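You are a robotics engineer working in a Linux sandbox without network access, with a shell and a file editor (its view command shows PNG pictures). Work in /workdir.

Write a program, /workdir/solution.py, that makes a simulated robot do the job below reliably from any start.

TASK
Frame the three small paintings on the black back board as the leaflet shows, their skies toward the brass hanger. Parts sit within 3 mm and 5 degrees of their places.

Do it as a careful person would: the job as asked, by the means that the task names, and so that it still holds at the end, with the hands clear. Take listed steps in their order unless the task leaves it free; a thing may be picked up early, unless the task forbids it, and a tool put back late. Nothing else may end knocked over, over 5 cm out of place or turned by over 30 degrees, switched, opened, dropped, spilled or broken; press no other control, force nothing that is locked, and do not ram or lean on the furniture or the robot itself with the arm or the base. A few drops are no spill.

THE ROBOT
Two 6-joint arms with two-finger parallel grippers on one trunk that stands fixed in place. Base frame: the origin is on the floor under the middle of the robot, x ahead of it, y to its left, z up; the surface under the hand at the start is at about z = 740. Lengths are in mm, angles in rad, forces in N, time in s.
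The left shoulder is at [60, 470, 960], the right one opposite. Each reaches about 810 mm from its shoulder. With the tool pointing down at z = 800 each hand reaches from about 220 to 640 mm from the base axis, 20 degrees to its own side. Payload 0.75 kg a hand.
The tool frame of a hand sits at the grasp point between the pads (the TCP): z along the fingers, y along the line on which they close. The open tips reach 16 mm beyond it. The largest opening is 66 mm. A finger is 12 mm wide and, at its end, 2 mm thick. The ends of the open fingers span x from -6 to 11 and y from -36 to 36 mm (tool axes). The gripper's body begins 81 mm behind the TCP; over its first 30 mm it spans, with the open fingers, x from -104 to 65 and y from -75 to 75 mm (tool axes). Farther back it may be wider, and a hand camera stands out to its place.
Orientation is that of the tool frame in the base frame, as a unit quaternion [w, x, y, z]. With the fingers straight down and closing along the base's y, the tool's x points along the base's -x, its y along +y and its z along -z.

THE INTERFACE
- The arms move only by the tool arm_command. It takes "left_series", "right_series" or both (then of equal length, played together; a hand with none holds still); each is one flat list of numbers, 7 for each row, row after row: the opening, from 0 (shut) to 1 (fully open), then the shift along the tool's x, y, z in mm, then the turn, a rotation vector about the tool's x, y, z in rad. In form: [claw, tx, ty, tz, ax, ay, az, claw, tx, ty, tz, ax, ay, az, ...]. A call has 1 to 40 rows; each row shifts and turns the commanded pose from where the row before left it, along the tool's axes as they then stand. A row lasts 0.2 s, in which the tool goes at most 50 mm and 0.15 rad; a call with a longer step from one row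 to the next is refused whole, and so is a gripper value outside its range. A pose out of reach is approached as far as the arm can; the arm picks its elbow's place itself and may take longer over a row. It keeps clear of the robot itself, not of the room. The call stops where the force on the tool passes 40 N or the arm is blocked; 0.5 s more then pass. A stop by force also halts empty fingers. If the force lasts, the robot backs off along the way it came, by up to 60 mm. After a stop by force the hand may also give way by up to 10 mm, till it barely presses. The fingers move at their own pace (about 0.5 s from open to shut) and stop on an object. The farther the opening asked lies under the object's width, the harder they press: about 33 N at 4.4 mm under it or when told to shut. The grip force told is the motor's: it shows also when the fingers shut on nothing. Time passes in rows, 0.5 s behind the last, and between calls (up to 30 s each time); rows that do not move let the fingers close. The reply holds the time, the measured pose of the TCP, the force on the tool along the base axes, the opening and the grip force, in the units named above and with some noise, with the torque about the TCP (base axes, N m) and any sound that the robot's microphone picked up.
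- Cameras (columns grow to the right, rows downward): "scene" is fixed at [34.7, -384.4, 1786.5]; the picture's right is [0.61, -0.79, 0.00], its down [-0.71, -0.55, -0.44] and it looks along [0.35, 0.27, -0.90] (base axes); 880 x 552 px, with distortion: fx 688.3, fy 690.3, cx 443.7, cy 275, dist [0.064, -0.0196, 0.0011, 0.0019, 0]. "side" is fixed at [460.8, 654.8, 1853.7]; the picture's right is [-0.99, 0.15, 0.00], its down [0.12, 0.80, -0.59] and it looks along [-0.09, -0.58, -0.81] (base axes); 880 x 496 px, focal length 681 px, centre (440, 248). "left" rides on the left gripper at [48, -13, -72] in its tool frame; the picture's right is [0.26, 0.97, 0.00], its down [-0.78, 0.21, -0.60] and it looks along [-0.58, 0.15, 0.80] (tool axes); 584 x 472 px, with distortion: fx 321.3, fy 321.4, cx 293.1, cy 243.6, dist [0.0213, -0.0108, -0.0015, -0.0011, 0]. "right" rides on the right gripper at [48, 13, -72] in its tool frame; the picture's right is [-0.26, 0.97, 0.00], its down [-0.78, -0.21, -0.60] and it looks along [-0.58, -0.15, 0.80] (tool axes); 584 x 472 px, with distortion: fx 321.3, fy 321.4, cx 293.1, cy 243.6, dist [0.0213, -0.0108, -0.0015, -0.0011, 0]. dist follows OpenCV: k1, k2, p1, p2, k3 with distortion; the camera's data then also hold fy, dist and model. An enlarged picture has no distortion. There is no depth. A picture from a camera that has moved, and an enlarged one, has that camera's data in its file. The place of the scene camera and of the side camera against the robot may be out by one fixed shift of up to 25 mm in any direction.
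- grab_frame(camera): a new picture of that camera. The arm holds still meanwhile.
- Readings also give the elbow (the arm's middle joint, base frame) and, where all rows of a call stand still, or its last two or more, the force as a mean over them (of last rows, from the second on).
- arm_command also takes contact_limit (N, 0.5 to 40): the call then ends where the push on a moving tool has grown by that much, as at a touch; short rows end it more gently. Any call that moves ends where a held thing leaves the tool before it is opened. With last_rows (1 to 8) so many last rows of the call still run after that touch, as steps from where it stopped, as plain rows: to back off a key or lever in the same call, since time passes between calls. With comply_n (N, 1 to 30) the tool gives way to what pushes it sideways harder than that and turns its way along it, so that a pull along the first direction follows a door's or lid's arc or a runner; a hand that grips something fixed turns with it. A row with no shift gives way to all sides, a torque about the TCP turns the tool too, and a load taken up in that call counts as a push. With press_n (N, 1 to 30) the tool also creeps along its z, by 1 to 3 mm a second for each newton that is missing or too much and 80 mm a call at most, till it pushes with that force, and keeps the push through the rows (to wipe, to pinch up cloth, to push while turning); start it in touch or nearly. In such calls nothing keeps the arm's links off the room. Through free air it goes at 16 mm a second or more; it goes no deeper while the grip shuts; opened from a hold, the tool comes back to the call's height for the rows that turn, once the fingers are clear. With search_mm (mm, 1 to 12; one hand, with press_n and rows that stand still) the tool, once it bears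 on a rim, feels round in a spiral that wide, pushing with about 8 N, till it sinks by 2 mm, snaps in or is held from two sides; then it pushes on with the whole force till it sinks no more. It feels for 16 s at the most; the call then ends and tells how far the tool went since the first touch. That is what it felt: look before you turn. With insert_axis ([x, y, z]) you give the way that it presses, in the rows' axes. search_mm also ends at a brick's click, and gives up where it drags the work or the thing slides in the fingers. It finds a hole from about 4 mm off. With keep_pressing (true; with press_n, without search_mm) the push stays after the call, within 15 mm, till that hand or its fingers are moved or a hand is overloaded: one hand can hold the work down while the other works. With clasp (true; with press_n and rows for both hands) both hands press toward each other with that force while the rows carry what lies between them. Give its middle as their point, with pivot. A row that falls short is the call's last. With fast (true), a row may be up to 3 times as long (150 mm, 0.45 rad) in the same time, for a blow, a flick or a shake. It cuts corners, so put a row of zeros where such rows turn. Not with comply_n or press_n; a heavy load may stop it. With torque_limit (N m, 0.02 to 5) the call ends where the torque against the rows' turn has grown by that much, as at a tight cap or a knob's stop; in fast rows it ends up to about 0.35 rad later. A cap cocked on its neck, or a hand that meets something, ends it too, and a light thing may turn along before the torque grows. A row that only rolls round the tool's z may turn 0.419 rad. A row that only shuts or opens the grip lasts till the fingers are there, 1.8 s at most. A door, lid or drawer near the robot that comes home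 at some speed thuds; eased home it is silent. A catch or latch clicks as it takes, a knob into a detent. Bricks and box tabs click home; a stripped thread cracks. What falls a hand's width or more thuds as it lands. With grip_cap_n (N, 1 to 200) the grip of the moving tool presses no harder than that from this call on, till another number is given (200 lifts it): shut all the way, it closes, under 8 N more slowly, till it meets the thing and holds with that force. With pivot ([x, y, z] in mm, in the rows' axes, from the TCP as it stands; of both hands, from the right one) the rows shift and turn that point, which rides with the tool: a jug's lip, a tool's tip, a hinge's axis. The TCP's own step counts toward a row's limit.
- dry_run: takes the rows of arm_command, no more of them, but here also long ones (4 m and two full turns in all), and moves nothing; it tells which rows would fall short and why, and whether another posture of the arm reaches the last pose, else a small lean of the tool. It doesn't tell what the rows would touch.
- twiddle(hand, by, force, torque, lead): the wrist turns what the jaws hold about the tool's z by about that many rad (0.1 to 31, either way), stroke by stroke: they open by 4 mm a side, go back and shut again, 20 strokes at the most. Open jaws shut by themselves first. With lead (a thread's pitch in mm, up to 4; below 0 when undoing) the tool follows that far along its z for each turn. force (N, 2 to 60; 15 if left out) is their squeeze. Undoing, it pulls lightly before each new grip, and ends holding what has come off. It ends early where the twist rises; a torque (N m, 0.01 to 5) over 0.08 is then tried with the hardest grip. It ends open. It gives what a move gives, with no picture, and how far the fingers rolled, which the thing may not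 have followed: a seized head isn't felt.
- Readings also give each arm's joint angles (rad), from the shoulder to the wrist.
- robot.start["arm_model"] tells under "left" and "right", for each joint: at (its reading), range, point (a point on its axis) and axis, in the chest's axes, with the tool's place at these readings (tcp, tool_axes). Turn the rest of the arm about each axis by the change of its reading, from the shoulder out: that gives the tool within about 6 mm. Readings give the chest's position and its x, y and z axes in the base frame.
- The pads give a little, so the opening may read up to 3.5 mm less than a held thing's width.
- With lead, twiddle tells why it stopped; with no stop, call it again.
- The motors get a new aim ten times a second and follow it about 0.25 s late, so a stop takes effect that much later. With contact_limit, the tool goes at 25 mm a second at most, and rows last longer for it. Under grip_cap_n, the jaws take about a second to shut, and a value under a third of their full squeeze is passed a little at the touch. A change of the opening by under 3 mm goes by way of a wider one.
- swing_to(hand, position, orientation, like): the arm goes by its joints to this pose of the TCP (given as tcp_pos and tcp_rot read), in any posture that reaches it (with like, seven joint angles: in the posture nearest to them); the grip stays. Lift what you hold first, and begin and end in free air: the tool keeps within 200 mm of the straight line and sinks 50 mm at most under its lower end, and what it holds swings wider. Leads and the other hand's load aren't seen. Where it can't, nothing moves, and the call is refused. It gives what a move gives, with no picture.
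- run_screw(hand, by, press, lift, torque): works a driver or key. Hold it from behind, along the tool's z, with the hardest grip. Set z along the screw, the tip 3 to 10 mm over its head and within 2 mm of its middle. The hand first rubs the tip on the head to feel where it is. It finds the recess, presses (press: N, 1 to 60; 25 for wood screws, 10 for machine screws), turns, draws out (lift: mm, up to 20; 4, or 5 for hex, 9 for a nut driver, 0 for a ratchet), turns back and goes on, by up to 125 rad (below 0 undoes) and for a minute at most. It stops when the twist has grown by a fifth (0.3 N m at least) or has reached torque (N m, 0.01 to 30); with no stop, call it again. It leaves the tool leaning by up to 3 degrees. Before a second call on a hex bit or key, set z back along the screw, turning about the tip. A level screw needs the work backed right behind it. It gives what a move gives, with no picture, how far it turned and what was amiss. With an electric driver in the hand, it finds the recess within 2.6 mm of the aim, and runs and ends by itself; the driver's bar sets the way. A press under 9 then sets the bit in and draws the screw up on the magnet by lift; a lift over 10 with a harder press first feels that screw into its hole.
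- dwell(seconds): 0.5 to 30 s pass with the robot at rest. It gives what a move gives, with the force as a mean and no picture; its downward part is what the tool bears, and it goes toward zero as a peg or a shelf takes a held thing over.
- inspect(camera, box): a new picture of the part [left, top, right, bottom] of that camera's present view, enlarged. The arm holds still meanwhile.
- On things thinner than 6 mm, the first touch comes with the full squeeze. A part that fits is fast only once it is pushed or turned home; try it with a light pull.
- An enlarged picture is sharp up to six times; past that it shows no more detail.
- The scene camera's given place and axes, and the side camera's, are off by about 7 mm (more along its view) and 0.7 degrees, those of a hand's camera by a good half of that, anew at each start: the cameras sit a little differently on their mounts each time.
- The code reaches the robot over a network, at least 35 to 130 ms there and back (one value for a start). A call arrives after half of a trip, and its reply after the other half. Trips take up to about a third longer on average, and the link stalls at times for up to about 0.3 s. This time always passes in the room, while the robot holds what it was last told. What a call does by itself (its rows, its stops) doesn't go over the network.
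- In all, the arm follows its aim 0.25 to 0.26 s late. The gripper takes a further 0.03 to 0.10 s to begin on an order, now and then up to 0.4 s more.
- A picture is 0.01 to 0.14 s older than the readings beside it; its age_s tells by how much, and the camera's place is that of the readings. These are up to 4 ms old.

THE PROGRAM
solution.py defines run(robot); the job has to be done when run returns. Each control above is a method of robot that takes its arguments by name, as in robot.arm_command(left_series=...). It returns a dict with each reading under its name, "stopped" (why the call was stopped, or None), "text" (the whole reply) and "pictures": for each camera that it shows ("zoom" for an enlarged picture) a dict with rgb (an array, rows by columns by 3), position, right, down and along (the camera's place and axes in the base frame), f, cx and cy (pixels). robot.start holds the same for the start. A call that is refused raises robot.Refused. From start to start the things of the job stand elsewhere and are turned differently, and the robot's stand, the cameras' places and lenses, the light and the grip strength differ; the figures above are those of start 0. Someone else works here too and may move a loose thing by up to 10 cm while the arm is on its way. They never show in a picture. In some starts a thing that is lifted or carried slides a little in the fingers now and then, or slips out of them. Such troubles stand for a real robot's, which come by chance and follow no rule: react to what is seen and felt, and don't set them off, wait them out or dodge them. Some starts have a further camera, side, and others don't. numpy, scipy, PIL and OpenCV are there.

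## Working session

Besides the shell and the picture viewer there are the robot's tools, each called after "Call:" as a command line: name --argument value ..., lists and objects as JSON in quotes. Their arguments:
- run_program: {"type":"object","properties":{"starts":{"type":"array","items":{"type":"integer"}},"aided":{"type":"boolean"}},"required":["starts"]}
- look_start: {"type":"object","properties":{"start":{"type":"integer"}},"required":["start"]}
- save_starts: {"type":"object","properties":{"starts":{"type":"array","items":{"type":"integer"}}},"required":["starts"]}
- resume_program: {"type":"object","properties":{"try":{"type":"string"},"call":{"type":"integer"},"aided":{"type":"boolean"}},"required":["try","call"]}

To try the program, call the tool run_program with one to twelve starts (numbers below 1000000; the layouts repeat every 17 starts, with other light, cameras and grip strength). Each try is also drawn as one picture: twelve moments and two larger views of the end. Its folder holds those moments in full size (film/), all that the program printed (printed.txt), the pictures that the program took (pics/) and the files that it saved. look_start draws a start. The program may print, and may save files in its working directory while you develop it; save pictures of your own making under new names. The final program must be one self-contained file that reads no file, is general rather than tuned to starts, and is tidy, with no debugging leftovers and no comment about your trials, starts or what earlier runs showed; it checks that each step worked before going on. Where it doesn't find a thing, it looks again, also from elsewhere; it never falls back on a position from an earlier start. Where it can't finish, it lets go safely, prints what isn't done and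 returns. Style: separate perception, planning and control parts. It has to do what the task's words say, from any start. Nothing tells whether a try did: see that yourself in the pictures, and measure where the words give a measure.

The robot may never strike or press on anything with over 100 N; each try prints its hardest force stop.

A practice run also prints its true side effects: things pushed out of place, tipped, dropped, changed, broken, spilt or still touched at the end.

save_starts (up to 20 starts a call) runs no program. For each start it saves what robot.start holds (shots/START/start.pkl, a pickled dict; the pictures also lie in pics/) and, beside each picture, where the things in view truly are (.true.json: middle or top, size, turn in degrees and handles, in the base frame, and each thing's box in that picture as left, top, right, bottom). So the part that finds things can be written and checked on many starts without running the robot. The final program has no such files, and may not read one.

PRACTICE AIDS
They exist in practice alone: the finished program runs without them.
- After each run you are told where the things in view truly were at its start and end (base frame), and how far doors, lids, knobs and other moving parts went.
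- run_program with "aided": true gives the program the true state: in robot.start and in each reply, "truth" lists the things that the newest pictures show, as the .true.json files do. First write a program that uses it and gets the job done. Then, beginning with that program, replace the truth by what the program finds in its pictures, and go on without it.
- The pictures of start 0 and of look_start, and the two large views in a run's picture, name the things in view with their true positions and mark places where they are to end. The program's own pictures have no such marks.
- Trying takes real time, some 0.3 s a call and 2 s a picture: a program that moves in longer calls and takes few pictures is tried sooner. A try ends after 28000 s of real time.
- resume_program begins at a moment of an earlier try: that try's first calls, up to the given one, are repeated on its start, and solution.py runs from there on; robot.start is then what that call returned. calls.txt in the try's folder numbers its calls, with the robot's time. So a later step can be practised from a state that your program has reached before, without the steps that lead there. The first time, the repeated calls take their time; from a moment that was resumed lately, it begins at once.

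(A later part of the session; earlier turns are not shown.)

```bash
cd /workdir && for f in src/0*.py src/1*.py src/2*.py; do echo "#### $f"; cat $f; done
```

```text
#### src/00_head.py
"""Frame the triptych: three paintings onto the back board, then the long and the short mouldings.

Sections: geometry and shapes, kinematics, perception, planning, control, the job.
Lengths are in mm and angles in rad. Poses are 4 x 4 matrices in the base frame unless named otherwise.
"""
import itertools

import cv2
import numpy as np
from scipy.fft import irfft2, next_fast_len, rfft2
from scipy.ndimage import gaussian_filter1d, maximum_filter1d
from scipy.optimize import linprog
from scipy.spatial.transform import Rotation

deg = np.radians


# ======================================================================================================
# Geometry
# ======================================================================================================

def rot(axis, angle):
    """The rotation about an axis, for one angle or an array of them."""
    c, s = np.cos(angle), np.sin(angle)
    i, j = {"x": (1, 2), "y": (2, 0), "z": (0, 1)}[axis]
    matrix = np.tile(np.eye(3), (*np.shape(angle), 1, 1))
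    matrix[..., i, i], matrix[..., i, j], matrix[..., j, i], matrix[..., j, j] = c, -s, s, c
    return matrix


def pose(position=(0, 0, 0), rotation=np.eye(3)):
    matrix = np.tile(np.eye(4), (*np.shape(position)[:-1], 1, 1))
    matrix[..., :3, 3], matrix[..., :3, :3] = position, rotation
    return matrix


def flat_pose(x, y, z, yaw):
    return pose(np.stack(np.broadcast_arrays(x, y, z), -1), rot("z", yaw))


def inverse(matrix):
    back = np.swapaxes(matrix[..., :3, :3], -1, -2)
    return pose(-(back @ matrix[..., :3, 3:])[..., 0], back)


def apply(matrix, points):
    """Points carried by a pose. With many poses, the points form a list and each pose carries all of them."""
    shift = matrix[:3, 3] if matrix.ndim == 2 else matrix[..., None, :3, 3]
    return np.asarray(points, float) @ np.swapaxes(matrix[..., :3, :3], -1, -2) + shift


def yaw_of(matrix):
    return np.arctan2(matrix[..., 1, 0] - matrix[..., 0, 1], matrix[..., 0, 0] + matrix[..., 1, 1])


def tilt_of(matrix):
    return np.arccos(np.clip(matrix[2, 2], -1, 1))


def wrap(angle):
    return (angle + np.pi) % (2 * np.pi) - np.pi


def nudged(matrix, step):
    """The pose moved by step = (shift, rotation vector), both along its own axes."""
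    return matrix @ pose(step[:3], Rotation.from_rotvec(step[3:]).as_matrix())


def difference(start, end):
    """The step that nudges start into end."""
    relative = inverse(start) @ end
    return np.r_[relative[:3, 3], Rotation.from_matrix(relative[:3, :3]).as_rotvec()]


def adjoint(matrix):
    """Turns a step along a pose's own axes into the same motion along the axes in which the pose is given."""
    turn = matrix[:3, :3]
    return np.block([[turn, np.cross(matrix[:3, 3], turn.T).T], [np.zeros((3, 3)), turn]])


def spread(shift, turn):
    """A covariance of steps from their standard deviations in mm and degrees."""
    return np.diag(np.r_[np.ones(3) * shift, deg(np.ones(3) * turn)] ** 2)


def flattened(matrix, z):
    return flat_pose(matrix[0, 3], matrix[1, 3], z, yaw_of(matrix))


def raised(matrix, height):
    return pose((0, 0, height)) @ matrix


def rectangle(x0, x1, y0, y1):
    return np.array([(x0, y0), (x1, y0), (x1, y1), (x0, y1)], float)


def ring(outline, z):
    return np.c_[outline, np.full(len(outline), float(z))]

#### src/10_shapes.py

class Solid:
    """A convex solid through stacked rings of corners, with the colours that its faces roughly show.

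    The rings listed as faint lie in shade or between like colours, so their edges are not looked for.
    """

    def __init__(self, rings, top, side=None, paint=None, faint=()):
        rings = np.array(rings, float)
        levels, count = rings.shape[:2]
        faces = [rings[0], rings[-1]]
        faces += [rings[[k, k, k + 1, k + 1], [i, (i + 1) % count, (i + 1) % count, i]]
                  for k in range(levels - 1) for i in range(count)]
        centres = np.array([face.mean(0) for face in faces])
        normals = np.array([np.cross(face, np.roll(face, -1, 0)).sum(0) for face in faces])
        normals /= np.linalg.norm(normals, axis=1, keepdims=True)
        self.corners = rings.reshape(-1, 3)
        normals *= np.sign(((centres - self.corners.mean(0)) * normals).sum(1))[:, None]
        self.normals, self.offsets = normals, (normals * centres).sum(1)
        lit = np.clip(normals[:, 2:], 0, 1)
        self.colours = lit * np.array(top) + (1 - lit) * np.array(0.5 * np.array(top) if side is None else side)
        self.paint = paint
        edges, self.edge_faces = [], []
        for k, i in itertools.product(range(levels), range(count)):
            if k not in faint:
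                edges.append(rings[k, [i, (i + 1) % count]])
                below, above = 2 + (k - 1) * count + i, 2 + k * count + i
                self.edge_faces.append((below if k else 0, above if k < levels - 1 else 1))
            if k < levels - 1:
                edges.append(rings[[k, k + 1], i])
                self.edge_faces.append((2 + k * count + (i - 1) % count, 2 + k * count + i))
        self.edges, self.edge_faces = np.array(edges), np.array(self.edge_faces)

    def cast(self, origin, rays):
        """Distance along each ray to the solid (inf for a miss) and the face that it enters."""
        slope = rays @ self.normals.T
        slope[np.abs(slope) < 1e-9] = 1e-9
        distance = (self.offsets - self.normals @ origin) / slope
        entering = np.where(slope < 0, distance, -np.inf)
        face = entering.argmax(1)
        near = entering[np.arange(len(rays)), face]
        hit = (near > 0) & (near < np.where(slope > 0, distance, np.inf).min(1))
        return np.where(hit, near, np.inf), face

    def colour_at(self, faces, points):
        colours = self.colours[faces]
        if self.paint is not None:
            colours = np.where((faces == 1)[:, None], self.paint(points), colours)
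        return colours

#### src/15_things.py

# ======================================================================================================
# Shapes of the things and of the fingers
# ======================================================================================================

TABLE = 740.0
TABLE_COLOUR = (150, 152, 152)
SLAB = 11.0
BLOCK_TOP = 18.3
PIN_TOP = 21.0
FINGER_TIP = 15.6


class Kind:
    """A kind of thing. Its frame sits under its middle, with x along its length."""

    def __init__(self, name, solids, half, height):
        self.name, self.solids, self.half, self.height = name, solids, np.array(half, float), height
        self.bounds = np.abs(np.concatenate([solid.corners for solid in solids])[:, :2]).max(0)


def painting(name, side, borders, colours):
    """A painting with its sky toward +x; the colours are those of its bands between the borders."""
    foot, canvas = rectangle(-48, 48, -27, 27), rectangle(-47.85, 47.85, -26.85, 26.85)

    def paint(points):
        return np.array(colours, float)[np.searchsorted(borders, points[:, 0])]

    return Kind(name, [Solid([ring(foot, 0), ring(canvas, 18)], colours[0], side, paint)], (48, 27), 18.0)


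def moulding(name, half):
    """A mitred moulding with its gold lip toward +y."""
    def mitred(y0, y1):
        return np.array([(y0 + 11 - half, y0), (half - 11 - y0, y0), (half - 11 - y1, y1), (y1 + 11 - half, y1)])

    body, lip = mitred(-10.96, 10.96), mitred(6.12, 10.38)
    return Kind(name, [Solid([ring(body, 0), ring(body, 19)], (115, 85, 75), (50, 35, 28)),
                       Solid([ring(lip, 19), ring(lip, 20.6)], (240, 205, 105), (150, 110, 35))], (half, 11), 20.6)


def back_board():
    """The board with its hanger toward +y, three blocks and eight pins."""
    slab, hanger = rectangle(-132.9, 132.9, -83.9, 83.9), rectangle(-14, 14, 83.9, 110)
    solids = [Solid([ring(slab, 1.5), ring(slab, SLAB)], (70, 68, 68), (30, 30, 30), faint=(0,)),
              Solid([ring(hanger, 2.8), ring(hanger, 5.9)], (190, 145, 50))]
    for x in (-70, 0, 70):
        foot, top = rectangle(x - 19.65, x + 19.65, -40.7, 40.7), rectangle(x - 17.85, x + 17.85, -38.9, 38.9)
        solids.append(Solid([ring(foot, SLAB), ring(foot, 15.6), ring(top, BLOCK_TOP)],
                            (235, 190, 135), (150, 110, 70), faint=(0,)))
    angles = np.arange(10) * np.pi / 5
    circle = np.c_[np.cos(angles), np.sin(angles)]
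    for place, signs in itertools.product(((85, 73), (122, 42)), itertools.product((-1, 1), repeat=2)):
        centre = np.multiply(place, signs)
        solids.append(Solid([ring(centre + radius * circle, z) for radius, z in ((3, SLAB), (3, 19), (2, PIN_TOP))],
                            (215, 170, 120), (190, 145, 100), faint=(0,)))
    return Kind("back board", solids, (133, 84), PIN_TOP)


def fingers(opening):
    """The two finger wedges in the tool's frame, then two rough solids for what the fingers' roots hide."""
    dark, solids = (35, 35, 33), []
    tip, root = rectangle(-2.35, 7.6, 0, 1.78), rectangle(-20.25, 17.78, 4.91, 24.03)
    for sign in (1, -1):
        solids.append(Solid([ring((outline + (0, opening / 2)) * (1, sign), z)
                             for outline, z in ((tip, FINGER_TIP), (root, -35))], dark, dark))
    x, z = np.array([(18, -33), (24.5, -38), (27.5, -46), (26, -55), (22, -75), (-26, -75), (-27, -50), (-19.5, -33)]).T
    for sign in (1, -1):
        solids.append(Solid([np.c_[x, np.full(len(x), sign * (opening / 2 + y)), z] for y in (5, 26)],
                            dark, dark, faint=(0, 1)))
    return solids


BOARD = back_board()
FOREST = painting("forest painting", (27, 56, 32), (12, 18, 34),
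                  ((80, 148, 88), (90, 120, 135), (170, 202, 205), (150, 195, 230)))
LAKE = painting("lake painting", (23, 43, 79), (1, 18), ((100, 158, 228), (115, 132, 195), (190, 220, 250)))
FIELD = painting("field painting", (106, 86, 23), (7, 14), ((250, 220, 73), (120, 130, 160), (243, 230, 180)))
LONG = moulding("long moulding", 131.8)
SHORT = moulding("short moulding", 82.9)
PAINTINGS = (FOREST, LAKE, FIELD)

# The leaflet's steps: each lists its parts with their places in the board's frame.
STEPS = (
    [(kind, flat_pose(x, 0, SLAB, deg(90))) for kind, x in zip(PAINTINGS, (-70, 0, 70))],
    [(LONG, flat_pose(0, -73, SLAB, 0)), (LONG, flat_pose(0, 73, SLAB, deg(180)))],
    [(SHORT, flat_pose(-122, 0, SLAB, deg(-90))), (SHORT, flat_pose(122, 0, SLAB, deg(90)))],
)

CAMERA_MOUNT = {
    "left": pose((48.2, -12.7, -73.2), Rotation.from_rotvec([-0.5441, -0.4186, 1.2652]).as_matrix()),
    "right": pose((48.4, 12.9, -72.9), Rotation.from_rotvec([-0.4477, -0.5830, 1.7601]).as_matrix()),
}
#### src/20_kin.py

# ======================================================================================================
# Kinematics
# ======================================================================================================

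SIDES = ("left", "right")
MIRROR = {"left": -1, "right": 1}
SHOULDER = {"left": np.array([60.0, 470.0, 960.0]), "right": np.array([60.0, -470.0, 960.0])}
UPPER_ARM = np.array([59.55, 0.0, 300.0])
FOREARM = 300.0
HAND = 199.75
JOINT_LOW = np.array([-3.05, -1.81, 0.23, -3.05, -1.83, -3.05])
JOINT_HIGH = np.array([3.05, 1.22, 3.10, 3.05, 2.19, 3.05])


def chain(side, joints):
    """The points and axes of the six joints, and the tool's pose."""
    sign = MIRROR[side]
    point, turn, points, axes = SHOULDER[side], np.eye(3), [], []
    links = ((0, 0, 0), UPPER_ARM, (0, 0, FOREARM), (0, 0, 0), (0, 0, 0), (0, 0, HAND))
    for angle, axis, link in zip(joints, "zyyzyz", links):
        points.append(point)
        axes.append(sign * turn[:, 2] if axis == "z" else turn[:, 1])
        turn = turn @ rot(axis, sign * angle if axis == "z" else angle)
        point = point + turn @ link
    return np.array(points), np.array(axes), pose(point, turn)


def forward(side, joints):
    return chain(side, joints)[2]


def wrist_of(side, tool):
    return tool[..., :3, 3] - HAND * tool[..., :3, 2] - SHOULDER[side]


def joints_for(side, tool):
    """Joint angles for one pose or many, with the elbow up; stretched where a pose is out of reach."""
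    sign, (x, y, z) = MIRROR[side], np.moveaxis(wrist_of(side, tool), -1, 0)
    upper, kink = np.linalg.norm(UPPER_ARM), np.arctan2(UPPER_ARM[0], UPPER_ARM[2])
    waist = np.arctan2(y, x)
    bend = np.arccos(np.clip((x * x + y * y + z * z - upper ** 2 - FOREARM ** 2) / (2 * upper * FOREARM), -1, 1))
    lift = np.arctan2(np.hypot(x, y), z) - np.arctan2(FOREARM * np.sin(bend), upper + FOREARM * np.cos(bend))
    rest = rot("y", -lift - bend) @ rot("z", -waist) @ tool[..., :3, :3]
    return np.stack([sign * waist, lift - kink, bend + kink, sign * np.arctan2(rest[..., 1, 2], rest[..., 0, 2]),
                     np.arccos(np.clip(rest[..., 2, 2], -1, 1)),
                     sign * np.arctan2(rest[..., 2, 1], -rest[..., 2, 0])], -1)


def tool_jacobian(side, joints):
    """The tool's step, along its own axes, per radian of each joint."""
    points, axes, tool = chain(side, joints)
    return np.r_[(np.cross(axes, tool[:3, 3] - points) @ tool[:3, :3]).T, (axes @ tool[:3, :3]).T]


def sharpened(side, joints, tool):
    """Joint angles made more exact by the finer figures for the tool's pose."""
    weight = np.repeat((1 / 0.1, 1 / 0.001), 3)
    system = np.r_[weight[:, None] * tool_jacobian(side, joints), np.eye(6) / 0.002]
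    miss = np.r_[weight * difference(forward(side, joints), tool), np.zeros(6)]
    return joints + np.linalg.lstsq(system, miss, rcond=None)[0]


def joints_in(reading, side):
    tool = pose(reading[side + "_tcp_pos"], Rotation.from_quat(np.roll(reading[side + "_tcp_rot"], -1)).as_matrix())
    return sharpened(side, np.delete(np.array(reading[side + "_joint angles"], float), 2), tool)
```

```bash
cd /workdir && for f in src/30*.py src/35*.py src/37*.py; do echo "#### $f"; cat $f; done
```

```text
#### src/30_edges.py

# ======================================================================================================
# Perception: pictures and the fitting of shapes to their edges
# ======================================================================================================

class Picture:
    """A picture with its camera. Pixel coordinates are those of the camera without its distortion."""

    def __init__(self, name, data):
        self.name, self.raw = name, np.asarray(data["rgb"])
        self.balance(np.ones(3))
        self.height, self.width = self.raw.shape[:2]
        self.focal = np.array([data["f"], data.get("fy", data["f"])], float)
        self.centre = np.array([data["cx"], data["cy"]], float)
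        self.distortion = np.array(data.get("dist", np.zeros(5)), float)
        axes = Rotation.from_matrix(np.array([data["right"], data["down"], data["along"]], float).T)
        self.told = pose(data["position"], axes.as_matrix())

    def balance(self, gains):
        self.rgb, self.white = self.raw.astype(np.float32) * np.float32(gains), 240 * gains

    def project(self, points):
        return points[..., :2] / np.maximum(points[..., 2:], 1e-3) * self.focal + self.centre

    def rays(self, pixels):
        return np.c_[(pixels - self.centre) / self.focal, np.ones(len(pixels))]

    def distort(self, pixels):
        k1, k2, p1, p2, k3 = self.distortion
        x, y = np.moveaxis(np.clip((pixels - self.centre) / self.focal, -1.6, 1.6), -1, 0)
        r2 = x * x + y * y
        radial = 1 + r2 * (k1 + r2 * (k2 + r2 * k3))
        bent = np.stack([x * radial + 2 * p1 * x * y + p2 * (r2 + 2 * x * x),
                         y * radial + p1 * (r2 + 2 * y * y) + 2 * p2 * x * y], -1)
        return bent * self.focal + self.centre

    def contains(self, pixels, margin=0.0):
        x, y = np.moveaxis(self.distort(pixels), -1, 0)
        return (x > margin) & (x < self.width - margin) & (y > margin) & (y < self.height - margin)

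    def sample(self, pixels):
        """Colours at an array of pixels with two or more leading axes."""
        grid = (self.distort(pixels) - 0.5).astype(np.float32).reshape(pixels.shape[0], -1, 2)
        colours = cv2.remap(self.rgb, grid, None, cv2.INTER_LINEAR, borderMode=cv2.BORDER_REPLICATE)
        return colours.reshape(pixels.shape[:-1] + (3,))


class Body:
    """Solids at a pose in a camera's frame. A cover is a body that only hides others."""

    def __init__(self, solids, at, cover=False):
        self.solids, self.at, self.cover = solids, at, cover


def cast_rays(bodies, rays):
    """For each ray from the camera: depth, body, solid, face and expected colour of what it meets first."""
    depth = np.full(len(rays), np.inf)
    owner = np.full((len(rays), 3), -1)
    colour = np.tile(np.array(TABLE_COLOUR, float), (len(rays), 1))
    for b, body in enumerate(bodies):
        origin, local = inverse(body.at)[:3, 3], rays @ body.at[:3, :3]
        for s, solid in enumerate(body.solids):
            distance, face = solid.cast(origin, local)
            nearer = np.flatnonzero(distance < depth)
            if len(nearer):
                depth[nearer] = distance[nearer]
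                owner[nearer] = np.c_[np.full((len(nearer), 2), (b, s)), face[nearer]]
                colour[nearer] = solid.colour_at(face[nearer], origin + local[nearer] * distance[nearer, None])
    return depth, owner, colour


def edge_points(picture, body, spacing):
    """Points along the body's edges that face the camera: place, direction, length in px, solid and faces."""
    eye = inverse(body.at)[:3, 3]
    found = []
    for s, solid in enumerate(body.solids):
        facing = solid.normals @ eye > solid.offsets
        chosen = facing[solid.edge_faces].any(1)
        for edge, faces in zip(solid.edges[chosen], solid.edge_faces[chosen]):
            ends = apply(body.at, edge)
            if ends[:, 2].max() < 20:
                continue
            span = np.array([0.0, 1.0])
            if ends[:, 2].min() < 20:
                span[ends[:, 2].argmin()] = (20 - ends[0, 2]) / (ends[1, 2] - ends[0, 2])
                ends = ends[0] + span[:, None] * (ends[1] - ends[0])
            chord = np.diff(picture.project(ends), axis=0)[0]
            length = np.hypot(*chord)
            if length < 1.5:
                continue
            count = int(np.ceil(length / spacing))
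            along = (np.arange(count) + 0.5) / count
            along = along * ends[0, 2] / (along * ends[0, 2] + (1 - along) * ends[1, 2])
            points = edge[0] + (span[0] + along * (span[1] - span[0]))[:, None] * (edge[1] - edge[0])
            found.append(np.c_[points, np.tile([*chord / length, length / count, s, *faces], (count, 1))])
    table = np.concatenate(found) if found else np.zeros((0, 9))
    return table[picture.contains(picture.project(apply(body.at, table[:, :3])), 4)]


def colour_metric(colours):
    """Colour differences with their grey part weakened, since shadows change that part most."""
    return colours - 0.5 * colours.mean(-1, keepdims=True)


class EdgeSamples:
    """The visible edge points of some bodies, and how well the picture shows each one at an offset across it."""

    STEP = 0.5

    def __init__(self, picture, bodies, wanted, reach, spacing=8.0):
        tables = [edge_points(picture, bodies[b], spacing) for b in wanted]
        table = np.concatenate(tables)
        body = np.repeat(wanted, [len(t) for t in tables])
        points = np.concatenate([apply(bodies[b].at, t[:, :3]) for b, t in zip(wanted, tables)])
        pixels, normal = picture.project(points), table[:, [4, 3]] * (1, -1)
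        probes = pixels[:, None] + normal[:, None] * np.array([-2.5, -0.4, 0.4, 2.5])[:, None]
        depth, owner, colour = cast_rays(bodies, picture.rays(probes.reshape(-1, 2)))
        depth, owner, colour = depth.reshape(-1, 4), owner.reshape(-1, 4, 3), colour.reshape(-1, 4, 3)
        same_body = owner[..., 0] == body[:, None]
        own = same_body & (owner[..., 1] == table[:, 6:7]) & (owner[..., 2:] == table[:, None, 7:9]).any(-1)
        hidden = ~same_body & (depth < points[:, 2:] - 3)
        expected = colour_metric(colour[:, 2] - colour[:, 1])
        wide = colour_metric(colour[:, 3] - colour[:, 0])
        contrast = np.linalg.norm(expected, axis=1)
        keep = own[:, 1:3].any(1) & ~hidden.any(1) & (contrast > 14)
        keep &= (expected * wide).sum(1) > 0.3 * contrast ** 2
        blurred = np.linalg.norm(wide - expected, axis=1)[keep] / contrast[keep]
        self.body, self.local, self.points = body[keep], table[keep, :3], points[keep]
        self.pixels, self.normal, self.solid = pixels[keep], normal[keep], table[keep, 6].astype(int)
        self.faces = table[keep, 7:9].astype(int)
        self.weight = table[keep, 5] / spacing / (1 + (3 * blurred) ** 2)
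        self.clarity = np.clip((colour[keep, 1:3].mean(2).max(1) - 60) / 40, 0.1, 1)
        self.offsets = np.arange(-reach, reach + 0.01, self.STEP)
        self.match = self.slope = np.zeros((0, len(self.offsets)))
        if keep.any():
            self.clarity[(picture.sample(probes[keep]) > picture.white).all((1, 2))] = 0.1
            self._measure(picture, table[keep, 3:5] * table[keep, 5:6], expected[keep], contrast[keep])

    def _measure(self, picture, chord, expected, contrast):
        across = self.pixels[:, None] + self.normal[:, None] * self.offsets[:, None]
        taps = across[:, :, None] + chord[:, None, None] * np.linspace(-0.4, 0.4, 5)[:, None]
        profile = colour_metric(picture.sample(taps).mean(2))
        change = 4.0 * gaussian_filter1d(profile, 0.9 / self.STEP, axis=1, order=1, mode="nearest") / self.STEP
        self.slope = (change * (expected / contrast[:, None])[:, None]).sum(-1) * picture.contains(across, 1.5)
        likeness = np.clip(self.slope / (np.linalg.norm(change, axis=-1) + 1e-6), 0, 1) ** 3
        strength = np.clip(self.slope - 4, 0, None) / (0.5 * contrast[:, None])
        peak = np.zeros(self.slope.shape, bool)
        peak[:, 1:-1] = (self.slope[:, 1:-1] >= self.slope[:, :-2]) & (self.slope[:, 1:-1] > self.slope[:, 2:])
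        self.match = peak * likeness * np.tanh(strength)

    def peaks(self, count=4):
        """Offsets and qualities of the best few edges that the picture shows across each point."""
        index = np.argsort(-self.match, axis=1)[:, :count]
        rows = np.arange(len(index))[:, None]
        inner = np.clip(index, 1, len(self.offsets) - 2)
        before, at, after = (self.slope[rows, inner + k] for k in (-1, 0, 1))
        fine = np.clip(0.5 * (before - after) / np.minimum(before - 2 * at + after, -1e-6), -0.5, 0.5)
        return self.offsets[inner] + fine * self.STEP, self.match[rows, index]

    def sensitivity(self, picture, frame):
        """How far each point moves across its edge, in px, per unit step of the given frame."""
        scale = self.normal * picture.focal / self.points[:, 2:]
        push = np.c_[scale, -(scale * self.points[:, :2]).sum(1) / self.points[:, 2]] @ frame[:3, :3]
        return np.c_[push, np.cross(apply(inverse(frame), self.points), push)]


class Fit:
    """A fitted pose in the camera's frame, how far it can be trusted, and how well the edges agree with it.

    The support is the share of all edges that agree; the weakest is the lowest such share among the edges
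    that fix the pose along its x or its y. A missing edge in the dark or in a glare counts for little.
    """

    def __init__(self, at, information=None, samples=None, jacobian=None):
        self.at, self.trust, self.support, self.weakest, self.count = at, np.zeros((6, 6)), 0.0, 0.0, 0.0
        self.samples = samples
        if samples is None:
            return
        weight = samples.weight * np.where(samples.agrees, 1, samples.clarity)
        self.count = float(weight @ samples.agrees)
        self.support = self.count / weight.sum()
        weights = weight[:, None] * (jacobian[:, :2] ** 2 > 0.2 * (jacobian[:, :2] ** 2).sum(1, keepdims=True))
        self.weakest = ((samples.agrees @ weights + 1) / (weights.sum(0) + 1)).min()
        floor = spread(0.12, 0.08)
        floor[:3, :3] += np.outer(*[0.003 * inverse(at)[:3, 3]] * 2)
        self.trust = np.linalg.solve(np.eye(6) + information @ floor, information)

    def apparent_shift(self, other):
        """How far, in mm across the line of sight, the fitted edges lie from where another pose would have them."""
        here, there = apply(self.at, self.samples.local), apply(other, self.samples.local)
        shift = (here[:, :2] - there[:, :2] * here[:, 2:] / there[:, 2:]) * here[:, 2:] / np.linalg.norm(here, axis=1)[:, None]
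        return np.percentile(np.abs((shift * self.samples.normal).sum(1)), 96)


def search_step(samples, jacobian, mean, covariance, reach):
    """The likeliest step by sampling: rounds of candidates, each drawn around the best of the round before."""
    generator = np.random.default_rng(0)
    rows = np.arange(len(jacobian))
    root, prior = np.linalg.cholesky(covariance), np.linalg.inv(covariance)
    elite, scale = mean[None], 1.0
    for width in np.geomspace(max(reach / 5, 1.5), 1.0, 5):
        score = gaussian_filter1d(maximum_filter1d(samples.match, int(2 * width) | 1, axis=1), 2 * width, axis=1)
        score = np.pad(score * samples.weight[:, None], ((0, 0), (1, 1)))
        noise = generator.standard_normal((1500, len(mean))) @ root.T
        steps = np.r_[elite, elite[generator.integers(len(elite), size=len(noise))] + scale * noise]
        index = np.clip(np.rint((steps @ jacobian.T + reach) / samples.STEP).astype(int) + 1, 0, score.shape[1] - 1)
        total = score[rows, index].sum(1) - 0.25 * (((steps - mean) @ prior) * (steps - mean)).sum(1)
        elite, scale = steps[np.argsort(-total)[:25]], scale * 0.5
    return elite[0]


def refine_step(samples, jacobian, mean, covariance, step, widths):
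    """Robust least squares from a starting step, with soft choices between the edges near each point."""
    offsets, quality = samples.peaks()
    prior = np.linalg.inv(covariance)
    for width in np.repeat(widths, 3):
        miss = offsets - (jacobian @ step)[:, None]
        share = quality * np.exp(-0.5 * (miss / width) ** 2)
        share /= share.sum(1, keepdims=True) + 0.08
        weight = samples.weight / max(width, 1.2) ** 2
        information = (jacobian * (weight * share.sum(1))[:, None]).T @ jacobian
        pull = jacobian.T @ (weight * (share * miss).sum(1)) + prior @ (mean - step)
        step = step + np.linalg.solve(information + prior, pull)
    miss = offsets - (jacobian @ step)[:, None]
    samples.agrees = ((np.abs(miss) < 1.5) & (quality > 0.2)).any(1)
    samples.found = offsets[np.arange(len(miss)), (quality * np.exp(-0.5 * miss ** 2)).argmax(1)]
    return step, information


def fit_bodies(picture, bodies, wanted, frame, covariance, spacing=8.0):
    """Move the wanted bodies, as one with the given frame, onto their edges in the picture.

    The covariance is that of a step of the frame before the picture is known. The bodies stay where they fit.
    """
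    carried = [inverse(frame) @ bodies[b].at for b in wanted]
    current, reach = frame, 8.0
    for stage in range(4):
        samples = EdgeSamples(picture, bodies, wanted, reach, spacing)
        if len(samples.points) < 6:
            return Fit(frame)
        jacobian, mean = samples.sensitivity(picture, current), difference(current, frame)
        if stage == 0:
            reach = float(np.clip(np.ceil(2.5 * np.sqrt(np.percentile(
                ((jacobian @ covariance) * jacobian).sum(1), 75))) + 3, 6, 60))
            samples = EdgeSamples(picture, bodies, wanted, reach, spacing)
        start = search_step(samples, jacobian, mean, covariance, reach) if stage == 0 else np.zeros(6)
        step, information = refine_step(samples, jacobian, mean, covariance, start,
                                        ((2.5, 1.5), (2.5, 1.5, 1.0), (1.5, 1.0), (1.0, 0.7))[stage])
        current, reach = nudged(current, step), 8.0 if stage == 0 else 5.0
        for b, relative in zip(wanted, carried):
            bodies[b].at = current @ relative
    return Fit(current, information, samples, jacobian)

#### src/35_search.py

# ======================================================================================================
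# Perception: searching a picture for things, and for the free part of the table
# ======================================================================================================

CELL = 4.0
FROM_ABOVE = inverse(pose((0, 0, 1e5), np.diag([1.0, -1, -1])))


def features(colours):
    red, green, blue = np.moveaxis(np.float32(colours) - np.float32(TABLE_COLOUR), -1, 0)
    return np.stack([(red + green + blue) / 4, red - green, 0.8 * (blue - (red + green) / 2)], -1)


def plane_points(frame, xs, ys):
    """A grid in the frame's x-y plane, with x along the columns."""
    x, y = np.meshgrid(xs, ys)
    return apply(frame, np.stack([x, y, np.zeros_like(x)], -1))


def top_view(picture, frame, xs, ys):
    """The picture as it lies on a plane given in the camera's frame, and where it shows that plane."""
    fine = [np.stack([v - CELL / 4, v + CELL / 4], -1).ravel() for v in (xs, ys)]
    colours = cv2.resize(picture.sample(picture.project(plane_points(frame, *fine))), (len(xs), len(ys)),
                         interpolation=cv2.INTER_AREA)
    points = plane_points(frame, xs, ys)
    return colours, picture.contains(picture.project(points), 1) & (points[..., 2] > 20)


def unexplained(picture, frame, xs, ys, bodies):
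    """The features of a top view, wiped out where the known bodies account for them."""
    colours, seen = top_view(picture, frame, xs, ys)
    view = features(colours) * seen[..., None]
    _, owner, expected = cast_rays(bodies, plane_points(frame, xs, ys)[seen])
    rest = 1 - np.exp(-0.5 * (np.linalg.norm(view[seen] - features(expected), axis=1) / 32) ** 4)
    covers = [b for b, body in enumerate(bodies) if body.cover]
    view[seen] *= np.where(owner[:, 0] < 0, 1, rest * ~np.isin(owner[:, 0], covers))[:, None]
    return view


def table_gains(picture, camera, bodies):
    """Gains that give the table its usual colour in this picture, or None if too little of it shows."""
    x, y = np.meshgrid(np.arange(5.0, picture.width, 10), np.arange(5.0, picture.height, 10))
    pixels = np.c_[x.ravel(), y.ravel()]
    rays = picture.rays(pixels)
    down = rays @ camera[:3, :3].T
    spots = camera[:3, 3] + down * ((TABLE - camera[2, 3]) / np.minimum(down[:, 2:], -1e-3))
    bare = (np.abs(spots[:, 0] - 480) < 200) & (np.abs(spots[:, 1] + 120) < 480) & np.isinf(cast_rays(bodies, rays)[0])
    colours = picture.sample(pixels[:, None])[bare, 0] + 1.0
    colours = colours[(np.ptp(colours, axis=1) < 0.3 * colours.mean(1)) & (colours.mean(1) > 50)]
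    return np.array(TABLE_COLOUR) / np.median(colours, 0) if len(colours) > 150 else None


def template_of(kind, load):
    """A kind's features as seen from straight above with a margin of table, less their mean, then a mask.

    The load lists the kinds that sit on it with their places.
    """
    xs, ys = (CELL / 4 * (np.arange(8 * n + 4) - 4 * n - 1.5) for n in np.ceil(kind.bounds / CELL).astype(int) + 3)
    rays = plane_points(FROM_ABOVE, xs, ys).reshape(-1, 3)
    bodies = [Body(kind.solids, FROM_ABOVE)] + [Body(part.solids, FROM_ABOVE @ place) for part, place in load]
    colours = cast_rays(bodies, rays / rays[:, 2:])[2].reshape(len(ys), len(xs), 3)
    small = cv2.resize(features(colours), (len(xs) // 4, len(ys) // 4), interpolation=cv2.INTER_AREA)
    small = cv2.GaussianBlur(small, (0, 0), 0.6)
    return np.dstack([small - small.mean((0, 1)), np.ones(small.shape[:2], np.float32)])


def correlation(spectra, shape, template, yaw):
    """The normalised correlation of a top view with the template turned by yaw, and by yaw plus half a turn."""
    reach = int(np.hypot(*template.shape[:2]) / 2) + 1
    turn = rot("z", -yaw)[:2, :2]
    middle = (np.array(template.shape[1::-1]) - 1) / 2
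    turned = cv2.warpAffine(template, np.c_[turn, middle - turn @ (reach, reach)], (2 * reach + 1,) * 2,
                            flags=cv2.INTER_LINEAR | cv2.WARP_INVERSE_MAP)
    layers = np.zeros((4, *shape), np.float32)
    index = np.arange(-reach, reach + 1)
    layers[:, index[:, None], index] = np.moveaxis(turned, -1, 0)
    own, area = rfft2(layers), turned[..., 3].sum()
    sums = irfft2(spectra * own[3], shape)
    energy = np.maximum(sums[3] - (sums[:3] ** 2).sum(0) / area, 0) + 60 * area
    products = irfft2([(spectra[:3] * own[:3].conj()).sum(0), (spectra[:3] * own[:3]).sum(0)], shape)
    return products / np.sqrt(energy * (turned[..., :3] ** 2).sum())


def candidates(picture, camera, kind, load, area, bodies):
    """The level poses in the area (x0, x1, y0, y1) at which the picture looks most like a kind, best first."""
    xs, ys = (low - 140 + CELL * np.arange(next_fast_len(int((high - low + 280) / CELL), real=True))
              for low, high in (area[:2], area[2:]))
    view = unexplained(picture, inverse(camera) @ pose((0, 0, TABLE + 16)), xs, ys, bodies)
    shape, view = view.shape[:2], np.moveaxis(cv2.GaussianBlur(view, (0, 0), 0.5), -1, 0)
    spectra = rfft2(np.r_[view, (view ** 2).sum(0, keepdims=True)])
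    inside = ((xs >= area[0]) & (xs <= area[1]))[None] & ((ys >= area[2]) & (ys <= area[3]))[:, None]
    template = template_of(kind, load)
    scores = np.stack([correlation(spectra, shape, template, yaw) for yaw in deg(np.arange(0, 180, 5))], 1)
    scores = scores.reshape(-1, *shape)
    best = scores.max(0) * inside
    rows, columns = np.nonzero((best > 0.25) & (best >= cv2.dilate(best, np.ones((9, 9), np.uint8))))
    order = np.argsort(-best[rows, columns])
    return [flat_pose(xs[column], ys[row], TABLE, deg(5) * scores[:, row, column].argmax())
            for row, column in zip(rows[order], columns[order])]


def likeness(picture, bodies, index, kind):
    """How well the colours on and around a body agree with its model (1 at best), and the share in view."""
    xs, ys = (np.linspace(-half - 7, half + 7, int(np.clip(half, 14, 36))) for half in kind.bounds)
    pixels = picture.project(plane_points(bodies[index].at @ pose((0, 0, 0.8 * kind.height)), xs, ys)).reshape(-1, 2)
    _, owner, expected = cast_rays(bodies, picture.rays(pixels))
    usable = picture.contains(pixels, 1) & ~np.isin(owner[:, 0], [b for b, body in enumerate(bodies) if body.cover])
    if usable.sum() < 30:
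        return 0.0, 0.0
    shown, expected = features(picture.sample(pixels[:, None])[usable, 0]), features(expected[usable])
    shown, expected = shown - shown.mean(0), expected - expected.mean(0)
    return (shown * expected).sum() / (np.linalg.norm(shown) * np.linalg.norm(expected) + 1e-6), usable.mean()
#### src/37_table.py

def box_distance(points, half):
    """How far points lie outside a rectangle around the origin of their frame."""
    return np.linalg.norm(np.maximum(np.abs(points[..., :2]) - half, 0), axis=-1)


def disc(radius):
    return cv2.getStructuringElement(cv2.MORPH_ELLIPSE, (2 * int(radius / CELL) + 1,) * 2)


class TableMap:
    """Where things can be laid down, and where something unknown and perhaps tall stands on the table."""

    XS, YS = np.arange(120, 960, CELL), np.arange(-900, 700, CELL)

    def __init__(self, picture, camera, things):
        """The things are pairs of a kind and a pose; the table between them is taken to be free."""
        colours, seen = top_view(picture, inverse(camera) @ pose((0, 0, TABLE)), self.XS, self.YS)
        points = plane_points(np.eye(4), self.XS, self.YS)
        gap = np.min([box_distance(apply(inverse(at), points), kind.bounds) for kind, at in things], 0)
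        between = self._hull(gap == 0)
        free = cv2.morphologyEx(np.uint8(self._plain(colours, gap) & seen | between), cv2.MORPH_OPEN, disc(22))
        labels = cv2.connectedComponents(free, connectivity=4)[1]
        free = np.isin(labels, labels[between & (free > 0)])
        rows, columns = np.nonzero(free)
        behind = np.zeros_like(free)
        behind[rows, columns], behind[rows, -1] = True, True
        tall = cv2.erode(np.uint8(self._hull(behind)), disc(30)) & ~free
        self._room, self._depth = (CELL * cv2.distanceTransform(np.uint8(mask), cv2.DIST_L2, 5) for mask in (free, tall))

    @staticmethod
    def _hull(mask):
        return cv2.fillConvexPoly(np.zeros(mask.shape, np.uint8), cv2.convexHull(cv2.findNonZero(np.uint8(mask))), 1) > 0

    @staticmethod
    def _plain(colours, gap):
        """Where the view shows neither edges nor colour, apart from known things and small stains."""
        edges = cv2.morphologyEx(np.log(colours + 20), cv2.MORPH_GRADIENT, np.ones((3, 3), np.uint8)).max(-1)
        odd = ((edges > 0.075) | (np.ptp(colours, axis=-1) > 0.16 * colours.mean(-1))) & (gap > 20)
        _, labels, boxes, _ = cv2.connectedComponentsWithStats(np.uint8(odd))
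        return ~odd | (boxes[:, 2:4].max(1) * CELL < 56)[labels]

    def _look_up(self, table, points):
        index = [np.clip(np.rint((points[..., k] - axis[0]) / CELL).astype(int), 0, len(axis) - 1)
                 for k, axis in enumerate((self.XS, self.YS))]
        return table[index[1], index[0]]

    def room(self, points):
        """The distance from points to the border of the free table."""
        return self._look_up(self._room, points)

    def intrusion(self, points):
        """How far points reach into the space of unknown things, which may lean back as a standing card does."""
        return np.maximum(self._look_up(self._depth, points) - 0.2 * (points[..., 2] - TABLE), 0)
```

```bash
cd /workdir && for f in src/40*.py src/45*.py; do echo "#### $f"; cat $f; done
```

```text
#### src/40_world.py

# ======================================================================================================
# Perception: the belief about arms, cameras and things
# ======================================================================================================

FIXED_CAMERAS = ("scene", "side")
JOINT_ERROR = np.array([0.02, 0.015, 0.015, 0.045, 0.025, 0.07])
WOBBLE = spread(0.5, 0.12)
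LIES_FLAT = spread((1.5, 1.5, 0.15), (0.05, 0.05, 1.5))
MOVED_FLAT = spread((60, 60, 0.15), (0.05, 0.05, 30))
MOVED_ANYHOW = spread((60, 60, 15), (15, 15, 30))


def corners_of(kind, z=0.0):
    return ring(rectangle(-kind.half[0], kind.half[0], -kind.half[1], kind.half[1]), z)


class Thing:
    """A thing is lost, lies loose, is held by a hand, or sits at a place on the board."""

    def __init__(self, kind):
        self.kind, self.known, self.holder, self.place = kind, False, None, None

    @property
    def loose(self):
        return self.known and self.holder is None and self.place is None


class World:
    """A Kalman filter over the arms' joint errors, the cameras' true places and the things' poses.

    Each entry has six numbers. The wobble is what an arm's joint errors leave unexplained near its present
    posture. A held thing's pose is kept in the frame of that hand's camera.
    """

    def __init__(self):
        self.board = Thing(BOARD)
        self.parts = [Thing(kind) for step in STEPS for kind, _ in step]
        self.things = [self.board] + self.parts
        keys = self.things + list(itertools.product(("joints", "wobble"), SIDES)) + list(SIDES + FIXED_CAMERAS)
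        self.rows = {key: slice(6 * i, 6 * i + 6) for i, key in enumerate(keys)}
        self.value = {key: np.eye(4) for key in keys}
        self.covariance = np.eye(6 * len(keys))
        self.read_joints, self.opening = {}, {}
        for side in SIDES:
            self.reset(("joints", side), np.zeros(6), np.diag(JOINT_ERROR ** 2))
            self.reset(("wobble", side), np.eye(4), WOBBLE)
            self.reset(side, CAMERA_MOUNT[side], spread(3.5, 0.3))
        for name in FIXED_CAMERAS:
            self.reset(name, np.eye(4), spread(16, 0.7))

    @property
    def lost(self):
        return [thing for thing in self.things if not thing.known]

    @property
    def seated(self):
        return [part for part in self.parts if part.place is not None]

    def reset(self, key, value, covariance):
        rows = self.rows[key]
        self.covariance[rows], self.covariance[:, rows] = 0, 0
        self.value[key], self.covariance[rows, rows] = value, covariance

    def loosen(self, key, covariance):
        self.covariance[self.rows[key], self.rows[key]] += covariance

    def note_reading(self, side, joints, opening):
        """Take in an arm's reading; its wobble is forgotten as it moves."""
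        key = ("wobble", side)
        kept = np.exp(-np.abs(joints - self.read_joints.get(side, joints)).max() / 0.2)
        self.covariance[self.rows[key]] *= kept
        self.covariance[:, self.rows[key]] *= kept
        self.loosen(key, (1 - kept ** 2) * WOBBLE)
        self.value[key] = nudged(np.eye(4), kept * difference(np.eye(4), self.value[key]))
        self.read_joints[side], self.opening[side] = joints, opening

    def tool(self, side):
        return forward(side, self.read_joints[side] + self.value["joints", side]) @ self.value["wobble", side]

    def joints_to_read(self, side, tool):
        """What an arm's joints read when its tool truly is at a pose."""
        return joints_for(side, tool @ inverse(self.value["wobble", side])) - self.value["joints", side]

    def camera(self, picture):
        return (self.tool(picture.name) if picture.name in SIDES else picture.told) @ self.value[picture.name]

    def in_hand(self, thing):
        return self.value[thing.holder] @ self.value[thing]

    def pose_of(self, thing):
        if thing.holder:
            return self.tool(thing.holder) @ self.in_hand(thing)
        return self.value[thing] if thing.place is None else self.value[self.board] @ thing.place

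    def misfit(self, part, place):
        """How far a part's corners lie from where they belong, at the most."""
        corners, at = corners_of(part.kind), inverse(self.pose_of(self.board) @ place) @ self.pose_of(part)
        return np.linalg.norm(apply(at, corners) - corners, axis=1).max()

    def perched(self, part):
        """Whether a loose part rests on something other than the table."""
        return part.loose and apply(self.pose_of(part), corners_of(part.kind))[:, 2].max() > TABLE + 6

    def heights(self, points, but):
        """The height of whatever lies at these points, leaving out one thing."""
        bodies = [Body(thing.kind.solids, FROM_ABOVE @ self.pose_of(thing))
                  for thing in self.things if thing.known and not thing.holder and thing is not but]
        rays = apply(FROM_ABOVE, points.reshape(-1, 3))
        return np.maximum(FROM_ABOVE[2, 3] - cast_rays(bodies, rays / rays[:, 2:])[0], TABLE).reshape(points.shape[:-1])

    def resting(self, part, guess, eye):
        """How a part rests on the other things if, from the eye, it seems to lie on the table at the guess."""
        half, sight, at = part.kind.half - 2, eye - guess[:3, 3], guess
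        foot = plane_points(np.eye(4), *(np.linspace(-h, h, int(h / 2)) for h in half)).reshape(-1, 3)
        for _ in range(3):
            under = self.heights(apply(flattened(at, TABLE), foot), part) - TABLE
            *slope, height = linprog((0, 0, 1), -np.c_[foot[:, :2], np.ones(len(foot))], -under,
                                     bounds=((-0.5, 0.5), (-0.4, 0.4), (0, None))).x
            at = pose(sight * height / sight[2]) @ guess @ pose(rotation=rot("y", -slope[0]) @ rot("x", slope[1]))
        return at

    def lay(self, thing, at, covariance):
        thing.known, thing.holder, thing.place = True, None, None
        self.reset(thing, at, covariance)

    def hold(self, thing, side, in_hand, covariance):
        thing.known, thing.holder, thing.place = True, side, None
        self.reset(thing, inverse(self.value[side]) @ in_hand, covariance)

    def expect(self, picture, thing):
        """The thing's pose in the picture's camera, and how a step of that pose follows from the entries."""
        name, camera = picture.name, self.camera(picture)
        at = inverse(camera) @ self.pose_of(thing)
        slope = np.zeros((6, len(self.covariance)))
        slope[:, self.rows[thing]] = np.eye(6)
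        if thing.holder != name:
            slope[:, self.rows[name]] = -adjoint(inverse(at))
            if name in SIDES:
                by_tool = -adjoint(inverse(self.value[name] @ at))
                slope[:, self.rows["wobble", name]] = by_tool
                slope[:, self.rows["joints", name]] = by_tool @ tool_jacobian(
                    name, self.read_joints[name] + self.value["joints", name])
        return at, slope

    def doubt(self, picture, thing):
        slope = self.expect(picture, thing)[1]
        return slope @ self.covariance @ slope.T

    def surprise(self, picture, thing, fit):
        """The squared number of standard deviations between a fit and what was expected."""
        miss = difference(self.expect(picture, thing)[0], fit.at)
        return miss @ np.linalg.solve(np.eye(6) + fit.trust @ self.doubt(picture, thing), fit.trust @ miss)

    def absorb(self, expectation, fit):
        """Update all entries by a fit; the expectation is a function that gives a pose and its slope."""
        before, change = dict(self.value), np.zeros(len(self.covariance))
        for _ in range(3):
            at, slope = expectation()
            shared = self.covariance @ slope.T
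            gain = shared @ np.linalg.solve(np.eye(6) + fit.trust @ slope @ shared, fit.trust)
            change = gain @ (difference(at, fit.at) + slope @ change)
            for key, rows in self.rows.items():
                old = before[key]
                self.value[key] = old + change[rows] if old.ndim == 1 else nudged(old, change[rows])
        self.covariance -= gain @ shared.T
        self.covariance = (self.covariance + self.covariance.T) / 2
#### src/45_eyes.py

WORK_AREA = (190, 830, -760, 540)
SEATED_WITHIN = 2.3


def area_around(point, half):
    return point[0] - half, point[0] + half, point[1] - half, point[1] + half


class Eyes:
    """Takes pictures, fits the things' shapes to them and passes what it finds on to the world."""

    def __init__(self, robot, world):
        self.robot, self.world = robot, world
        self.gains = {name: np.ones(3) for name in SIDES + FIXED_CAMERAS}
        self.fixed = [name for name in FIXED_CAMERAS if name in robot.start["pictures"]]
        self.tool_in_camera = {}
        for side in SIDES:
            picture = self.prepare(Picture(side, robot.start["pictures"][side]))
            self.tool_in_camera[side] = inverse(picture.told) @ forward(side, world.read_joints[side])
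            self.calibrate(picture)

    def take(self, name):
        """A new picture. That of a hand also tells where the arm has come to rest since its last reading."""
        world, picture = self.world, Picture(name, self.robot.grab_frame(camera=name)["pictures"][name])
        if name in SIDES:
            tool = picture.told @ self.tool_in_camera[name]
            world.note_reading(name, sharpened(name, world.read_joints[name], tool), world.opening[name])
        return self.prepare(picture)

    def prepare(self, picture):
        gains = table_gains(picture, self.world.camera(picture), list(self.bodies(picture).values()))
        if gains is not None:
            self.gains[picture.name] = gains
        picture.balance(self.gains[picture.name])
        return picture

    def zoom(self, picture, points):
        """An enlarged picture of some points given in the camera's frame; the same picture if they lie outside."""
        pixels = picture.distort(picture.project(points))
        size = np.array([picture.width, picture.height])
        half = size * min(max((np.ptp(pixels, axis=0) / size).max(), 1 / 6), 1) / 2
        middle = np.clip((pixels.min(0) + pixels.max(0)) / 2, half, size - half)
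        box = [float(value) for value in np.r_[np.ceil(middle - half), np.floor(middle + half)]]
        zoom = Picture(picture.name, self.robot.inspect(camera=picture.name, box=box)["pictures"]["zoom"])
        zoom.balance(self.gains[picture.name])
        return zoom

    def close_up(self, picture, kind, at, margin):
        """A picture fit for measuring a kind at a pose: a fixed camera's is enlarged, a hand's is good as it is."""
        if picture.name in SIDES:
            return picture
        x, y = kind.bounds + margin
        return self.zoom(picture, apply(at, ring(rectangle(-x, x, -y, y), 10)))

    def bodies(self, picture):
        """All known things in the camera's frame, and the fingers of the hand that bears the camera."""
        world, back = self.world, inverse(self.world.camera(picture))
        bodies = {thing: Body(thing.kind.solids, back @ world.pose_of(thing), thing.holder is not None)
                  for thing in world.things if thing.known}
        if picture.name in SIDES:
            bodies[picture.name] = Body(fingers(world.opening[picture.name]), inverse(world.value[picture.name]), True)
        return bodies

    def load_of(self, thing):
        return self.world.seated if thing is self.world.board else []

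    def fit(self, picture, thing, at, covariance):
        """Fit a thing, with what sits on it, from a starting pose; the fit also gets a likeness and a share in view."""
        bodies = self.bodies(picture)
        own = [Body(thing.kind.solids, at)] + [Body(part.kind.solids, at @ part.place) for part in self.load_of(thing)]
        everything = own + [body for key, body in bodies.items() if key is not thing and key not in self.load_of(thing)]
        fit = fit_bodies(picture, everything, list(range(len(own))), at, covariance)
        fit.likeness, fit.in_view = likeness(picture, everything, 0, thing.kind)
        return fit

    def accept(self, picture, thing, fit):
        """Take in a fit. If it is too surprising, the thing rather than the camera is held to have moved."""
        world = self.world
        for movement in (MOVED_FLAT, MOVED_ANYHOW):
            if world.surprise(picture, thing, fit) > 36:
                world.loosen(thing, movement)
        world.absorb(lambda: world.expect(picture, thing), fit)

    def best_fit(self, picture, thing, at, covariances):
        """Fit with wider and wider covariances till the edges agree. Returns the best fit, or None if all are poor."""
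        fits = []
        for covariance in covariances:
            fits.append(self.fit(picture, thing, at, covariance))
            if fits[-1].support > 0.7 and fits[-1].weakest > 0.6:
                break
        fit = max(fits, key=lambda fit: fit.support + 0.3 * fit.weakest - 0.04 * fits.index(fit))
        return fit if fit.support > 0.6 and fit.count > 12 and (fit.weakest > 0.5 or fit.likeness > 0.55) else None

    def track(self, picture, thing, widths=(spread(0.7, 0.5), spread((7, 7, 2), (2, 2, 4)))):
        """Refine a thing's pose where it is expected. Returns whether the picture shows it there."""
        at, doubt = self.world.expect(picture, thing)[0], self.world.doubt(picture, thing)
        fit = self.best_fit(picture, thing, at, [2 * doubt + width for width in widths])
        if fit:
            self.accept(picture, thing, fit)
        return fit is not None

    def in_view(self, picture, thing):
        """The share of a thing that the picture should show."""
        bodies = self.bodies(picture)
        return likeness(picture, list(bodies.values()), list(bodies).index(thing), thing.kind)[1]

    def find(self, picture, thing, area=WORK_AREA):
        """Search a picture for a thing. Returns whether it is found."""
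        world, camera = self.world, self.world.camera(picture)
        bodies = [body for key, body in self.bodies(picture).items() if key not in [thing] + self.load_of(thing)]
        load = [(part.kind, part.place) for part in self.load_of(thing)]
        guesses = [guess for guess in candidates(picture, camera, thing.kind, load, area, bodies)
                   if not self.is_double(thing, guess)]
        for guess in guesses[:5]:
            rest = guess if thing is world.board else world.resting(thing, guess, camera[:3, 3])
            perched, at = rest[2, 3] > TABLE + 1, inverse(camera) @ rest
            close = self.close_up(picture, thing.kind, at, 25)
            tilt = (12, 3) if perched else (0.8, 0.8) if picture.name in FIXED_CAMERAS else (2, 2)
            fits = [self.fit(close, thing, at @ flat_pose(0, 0, 0, flip), spread((5, 5, 8), (*tilt, 2.5)))
                    for flip in (0, np.pi)]
            fit = max(fits, key=lambda fit: fit.support * fit.weakest * fit.likeness)
            if fit.support > 0.65 and fit.weakest > 0.6 and fit.likeness > 0.55 and (fit.in_view > 0.7 or fit.count > 120):
                found = camera @ fit.at
                if perched:
                    world.lay(thing, found, spread((30, 30, 6), (12, 4, 10)))
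                elif not thing.known or abs(wrap(yaw_of(found) - yaw_of(world.pose_of(thing)))) > deg(20):
                    world.lay(thing, flattened(found, TABLE), MOVED_FLAT)
                self.accept(close, thing, fit)
                return True
        return False

    def is_double(self, thing, guess):
        """Whether a guess for a moulding lies along another moulding that is known already."""
        for other in self.world.parts:
            if other.known and other is not thing and {thing.kind, other.kind} <= {LONG, SHORT}:
                relative = inverse(self.world.pose_of(other)) @ guess
                if abs(relative[1, 0]) < 0.2 and box_distance(relative[:3, 3], other.kind.half) < 4:
                    return True
        return False

    def check_seat(self, picture, part):
        """Measure a part against its place. If it does not sit there, it counts as loose from now on."""
        world = self.world
        wanted = world.expect(picture, world.board)[0] @ part.place
        fit = self.best_fit(picture, part, wanted, (spread((1, 1, 1.5), (1, 0.7, 0.5)), spread(4, (8, 4, 3))))
        if fit and fit.apparent_shift(wanted) < SEATED_WITHIN:
            return True
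        world.lay(part, world.pose_of(part), spread(4, (8, 4, 3)))
        if fit:
            self.accept(picture, part, fit)
        return False

    def review(self, picture):
        """Check all things in a picture that should show them, and search it for those that are lost."""
        world = self.world
        for thing in [thing for thing in world.things if thing.loose]:
            close = self.close_up(picture, thing.kind, world.expect(picture, thing)[0], 25)
            thing.known = self.track(close, thing)
            if thing is world.board and thing.known:
                for part in world.seated:
                    self.check_seat(close, part)
        self.seek(picture)

    def seek(self, picture, area=WORK_AREA):
        for thing in self.world.lost:
            self.find(picture, thing, area)

    def calibrate(self, picture):
        """Find where a hand's camera truly sits from the outline of the fingers in its picture."""
        world, side = self.world, picture.name
        solids, at = fingers(world.opening[side]), inverse(world.value[side])
        edges = EdgeSamples(picture, [Body(solids, at)], [0], 1.0)
        inward = cast_rays([Body(solids, at)], picture.rays(edges.pixels + edges.normal))[1][:, 0] == 0
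        outward, wedge = edges.normal * np.where(inward, -1, 1)[:, None], edges.solid < 2
        shift = np.zeros(3)
        for step, gap in ((2.0, 6), (0.7, 2.5)):
            shifts = shift + step * np.array(list(itertools.product(range(-6, 7), repeat=3)))
            pixels = picture.project(apply(at, edges.local[wedge] + shifts[:, None]))
            outer, inner = (picture.sample(pixels + sign * gap * outward[wedge]).mean(-1) for sign in (1, -1))
            contrast = np.tanh(3 * (outer - inner) / (outer + inner + 10)) * picture.contains(pixels, gap)
            shift = shifts[contrast.sum(1).argmax()]
        at = at @ pose(shift)
        fit = fit_bodies(picture, [Body(solids[:2], at), Body(solids[2:], at)], [0], at, spread(1.0, 0.3))
        fit.trust = np.linalg.solve(np.eye(6) + fit.trust @ spread(0.5, 0.5), fit.trust)

        def expectation():
            slope = np.zeros((6, len(world.covariance)))
            slope[:, world.rows[side]] = -adjoint(world.value[side])
            return inverse(world.value[side]), slope

        if fit.support > 0.6:
            world.absorb(expectation, fit)
        return fit.support > 0.6
```

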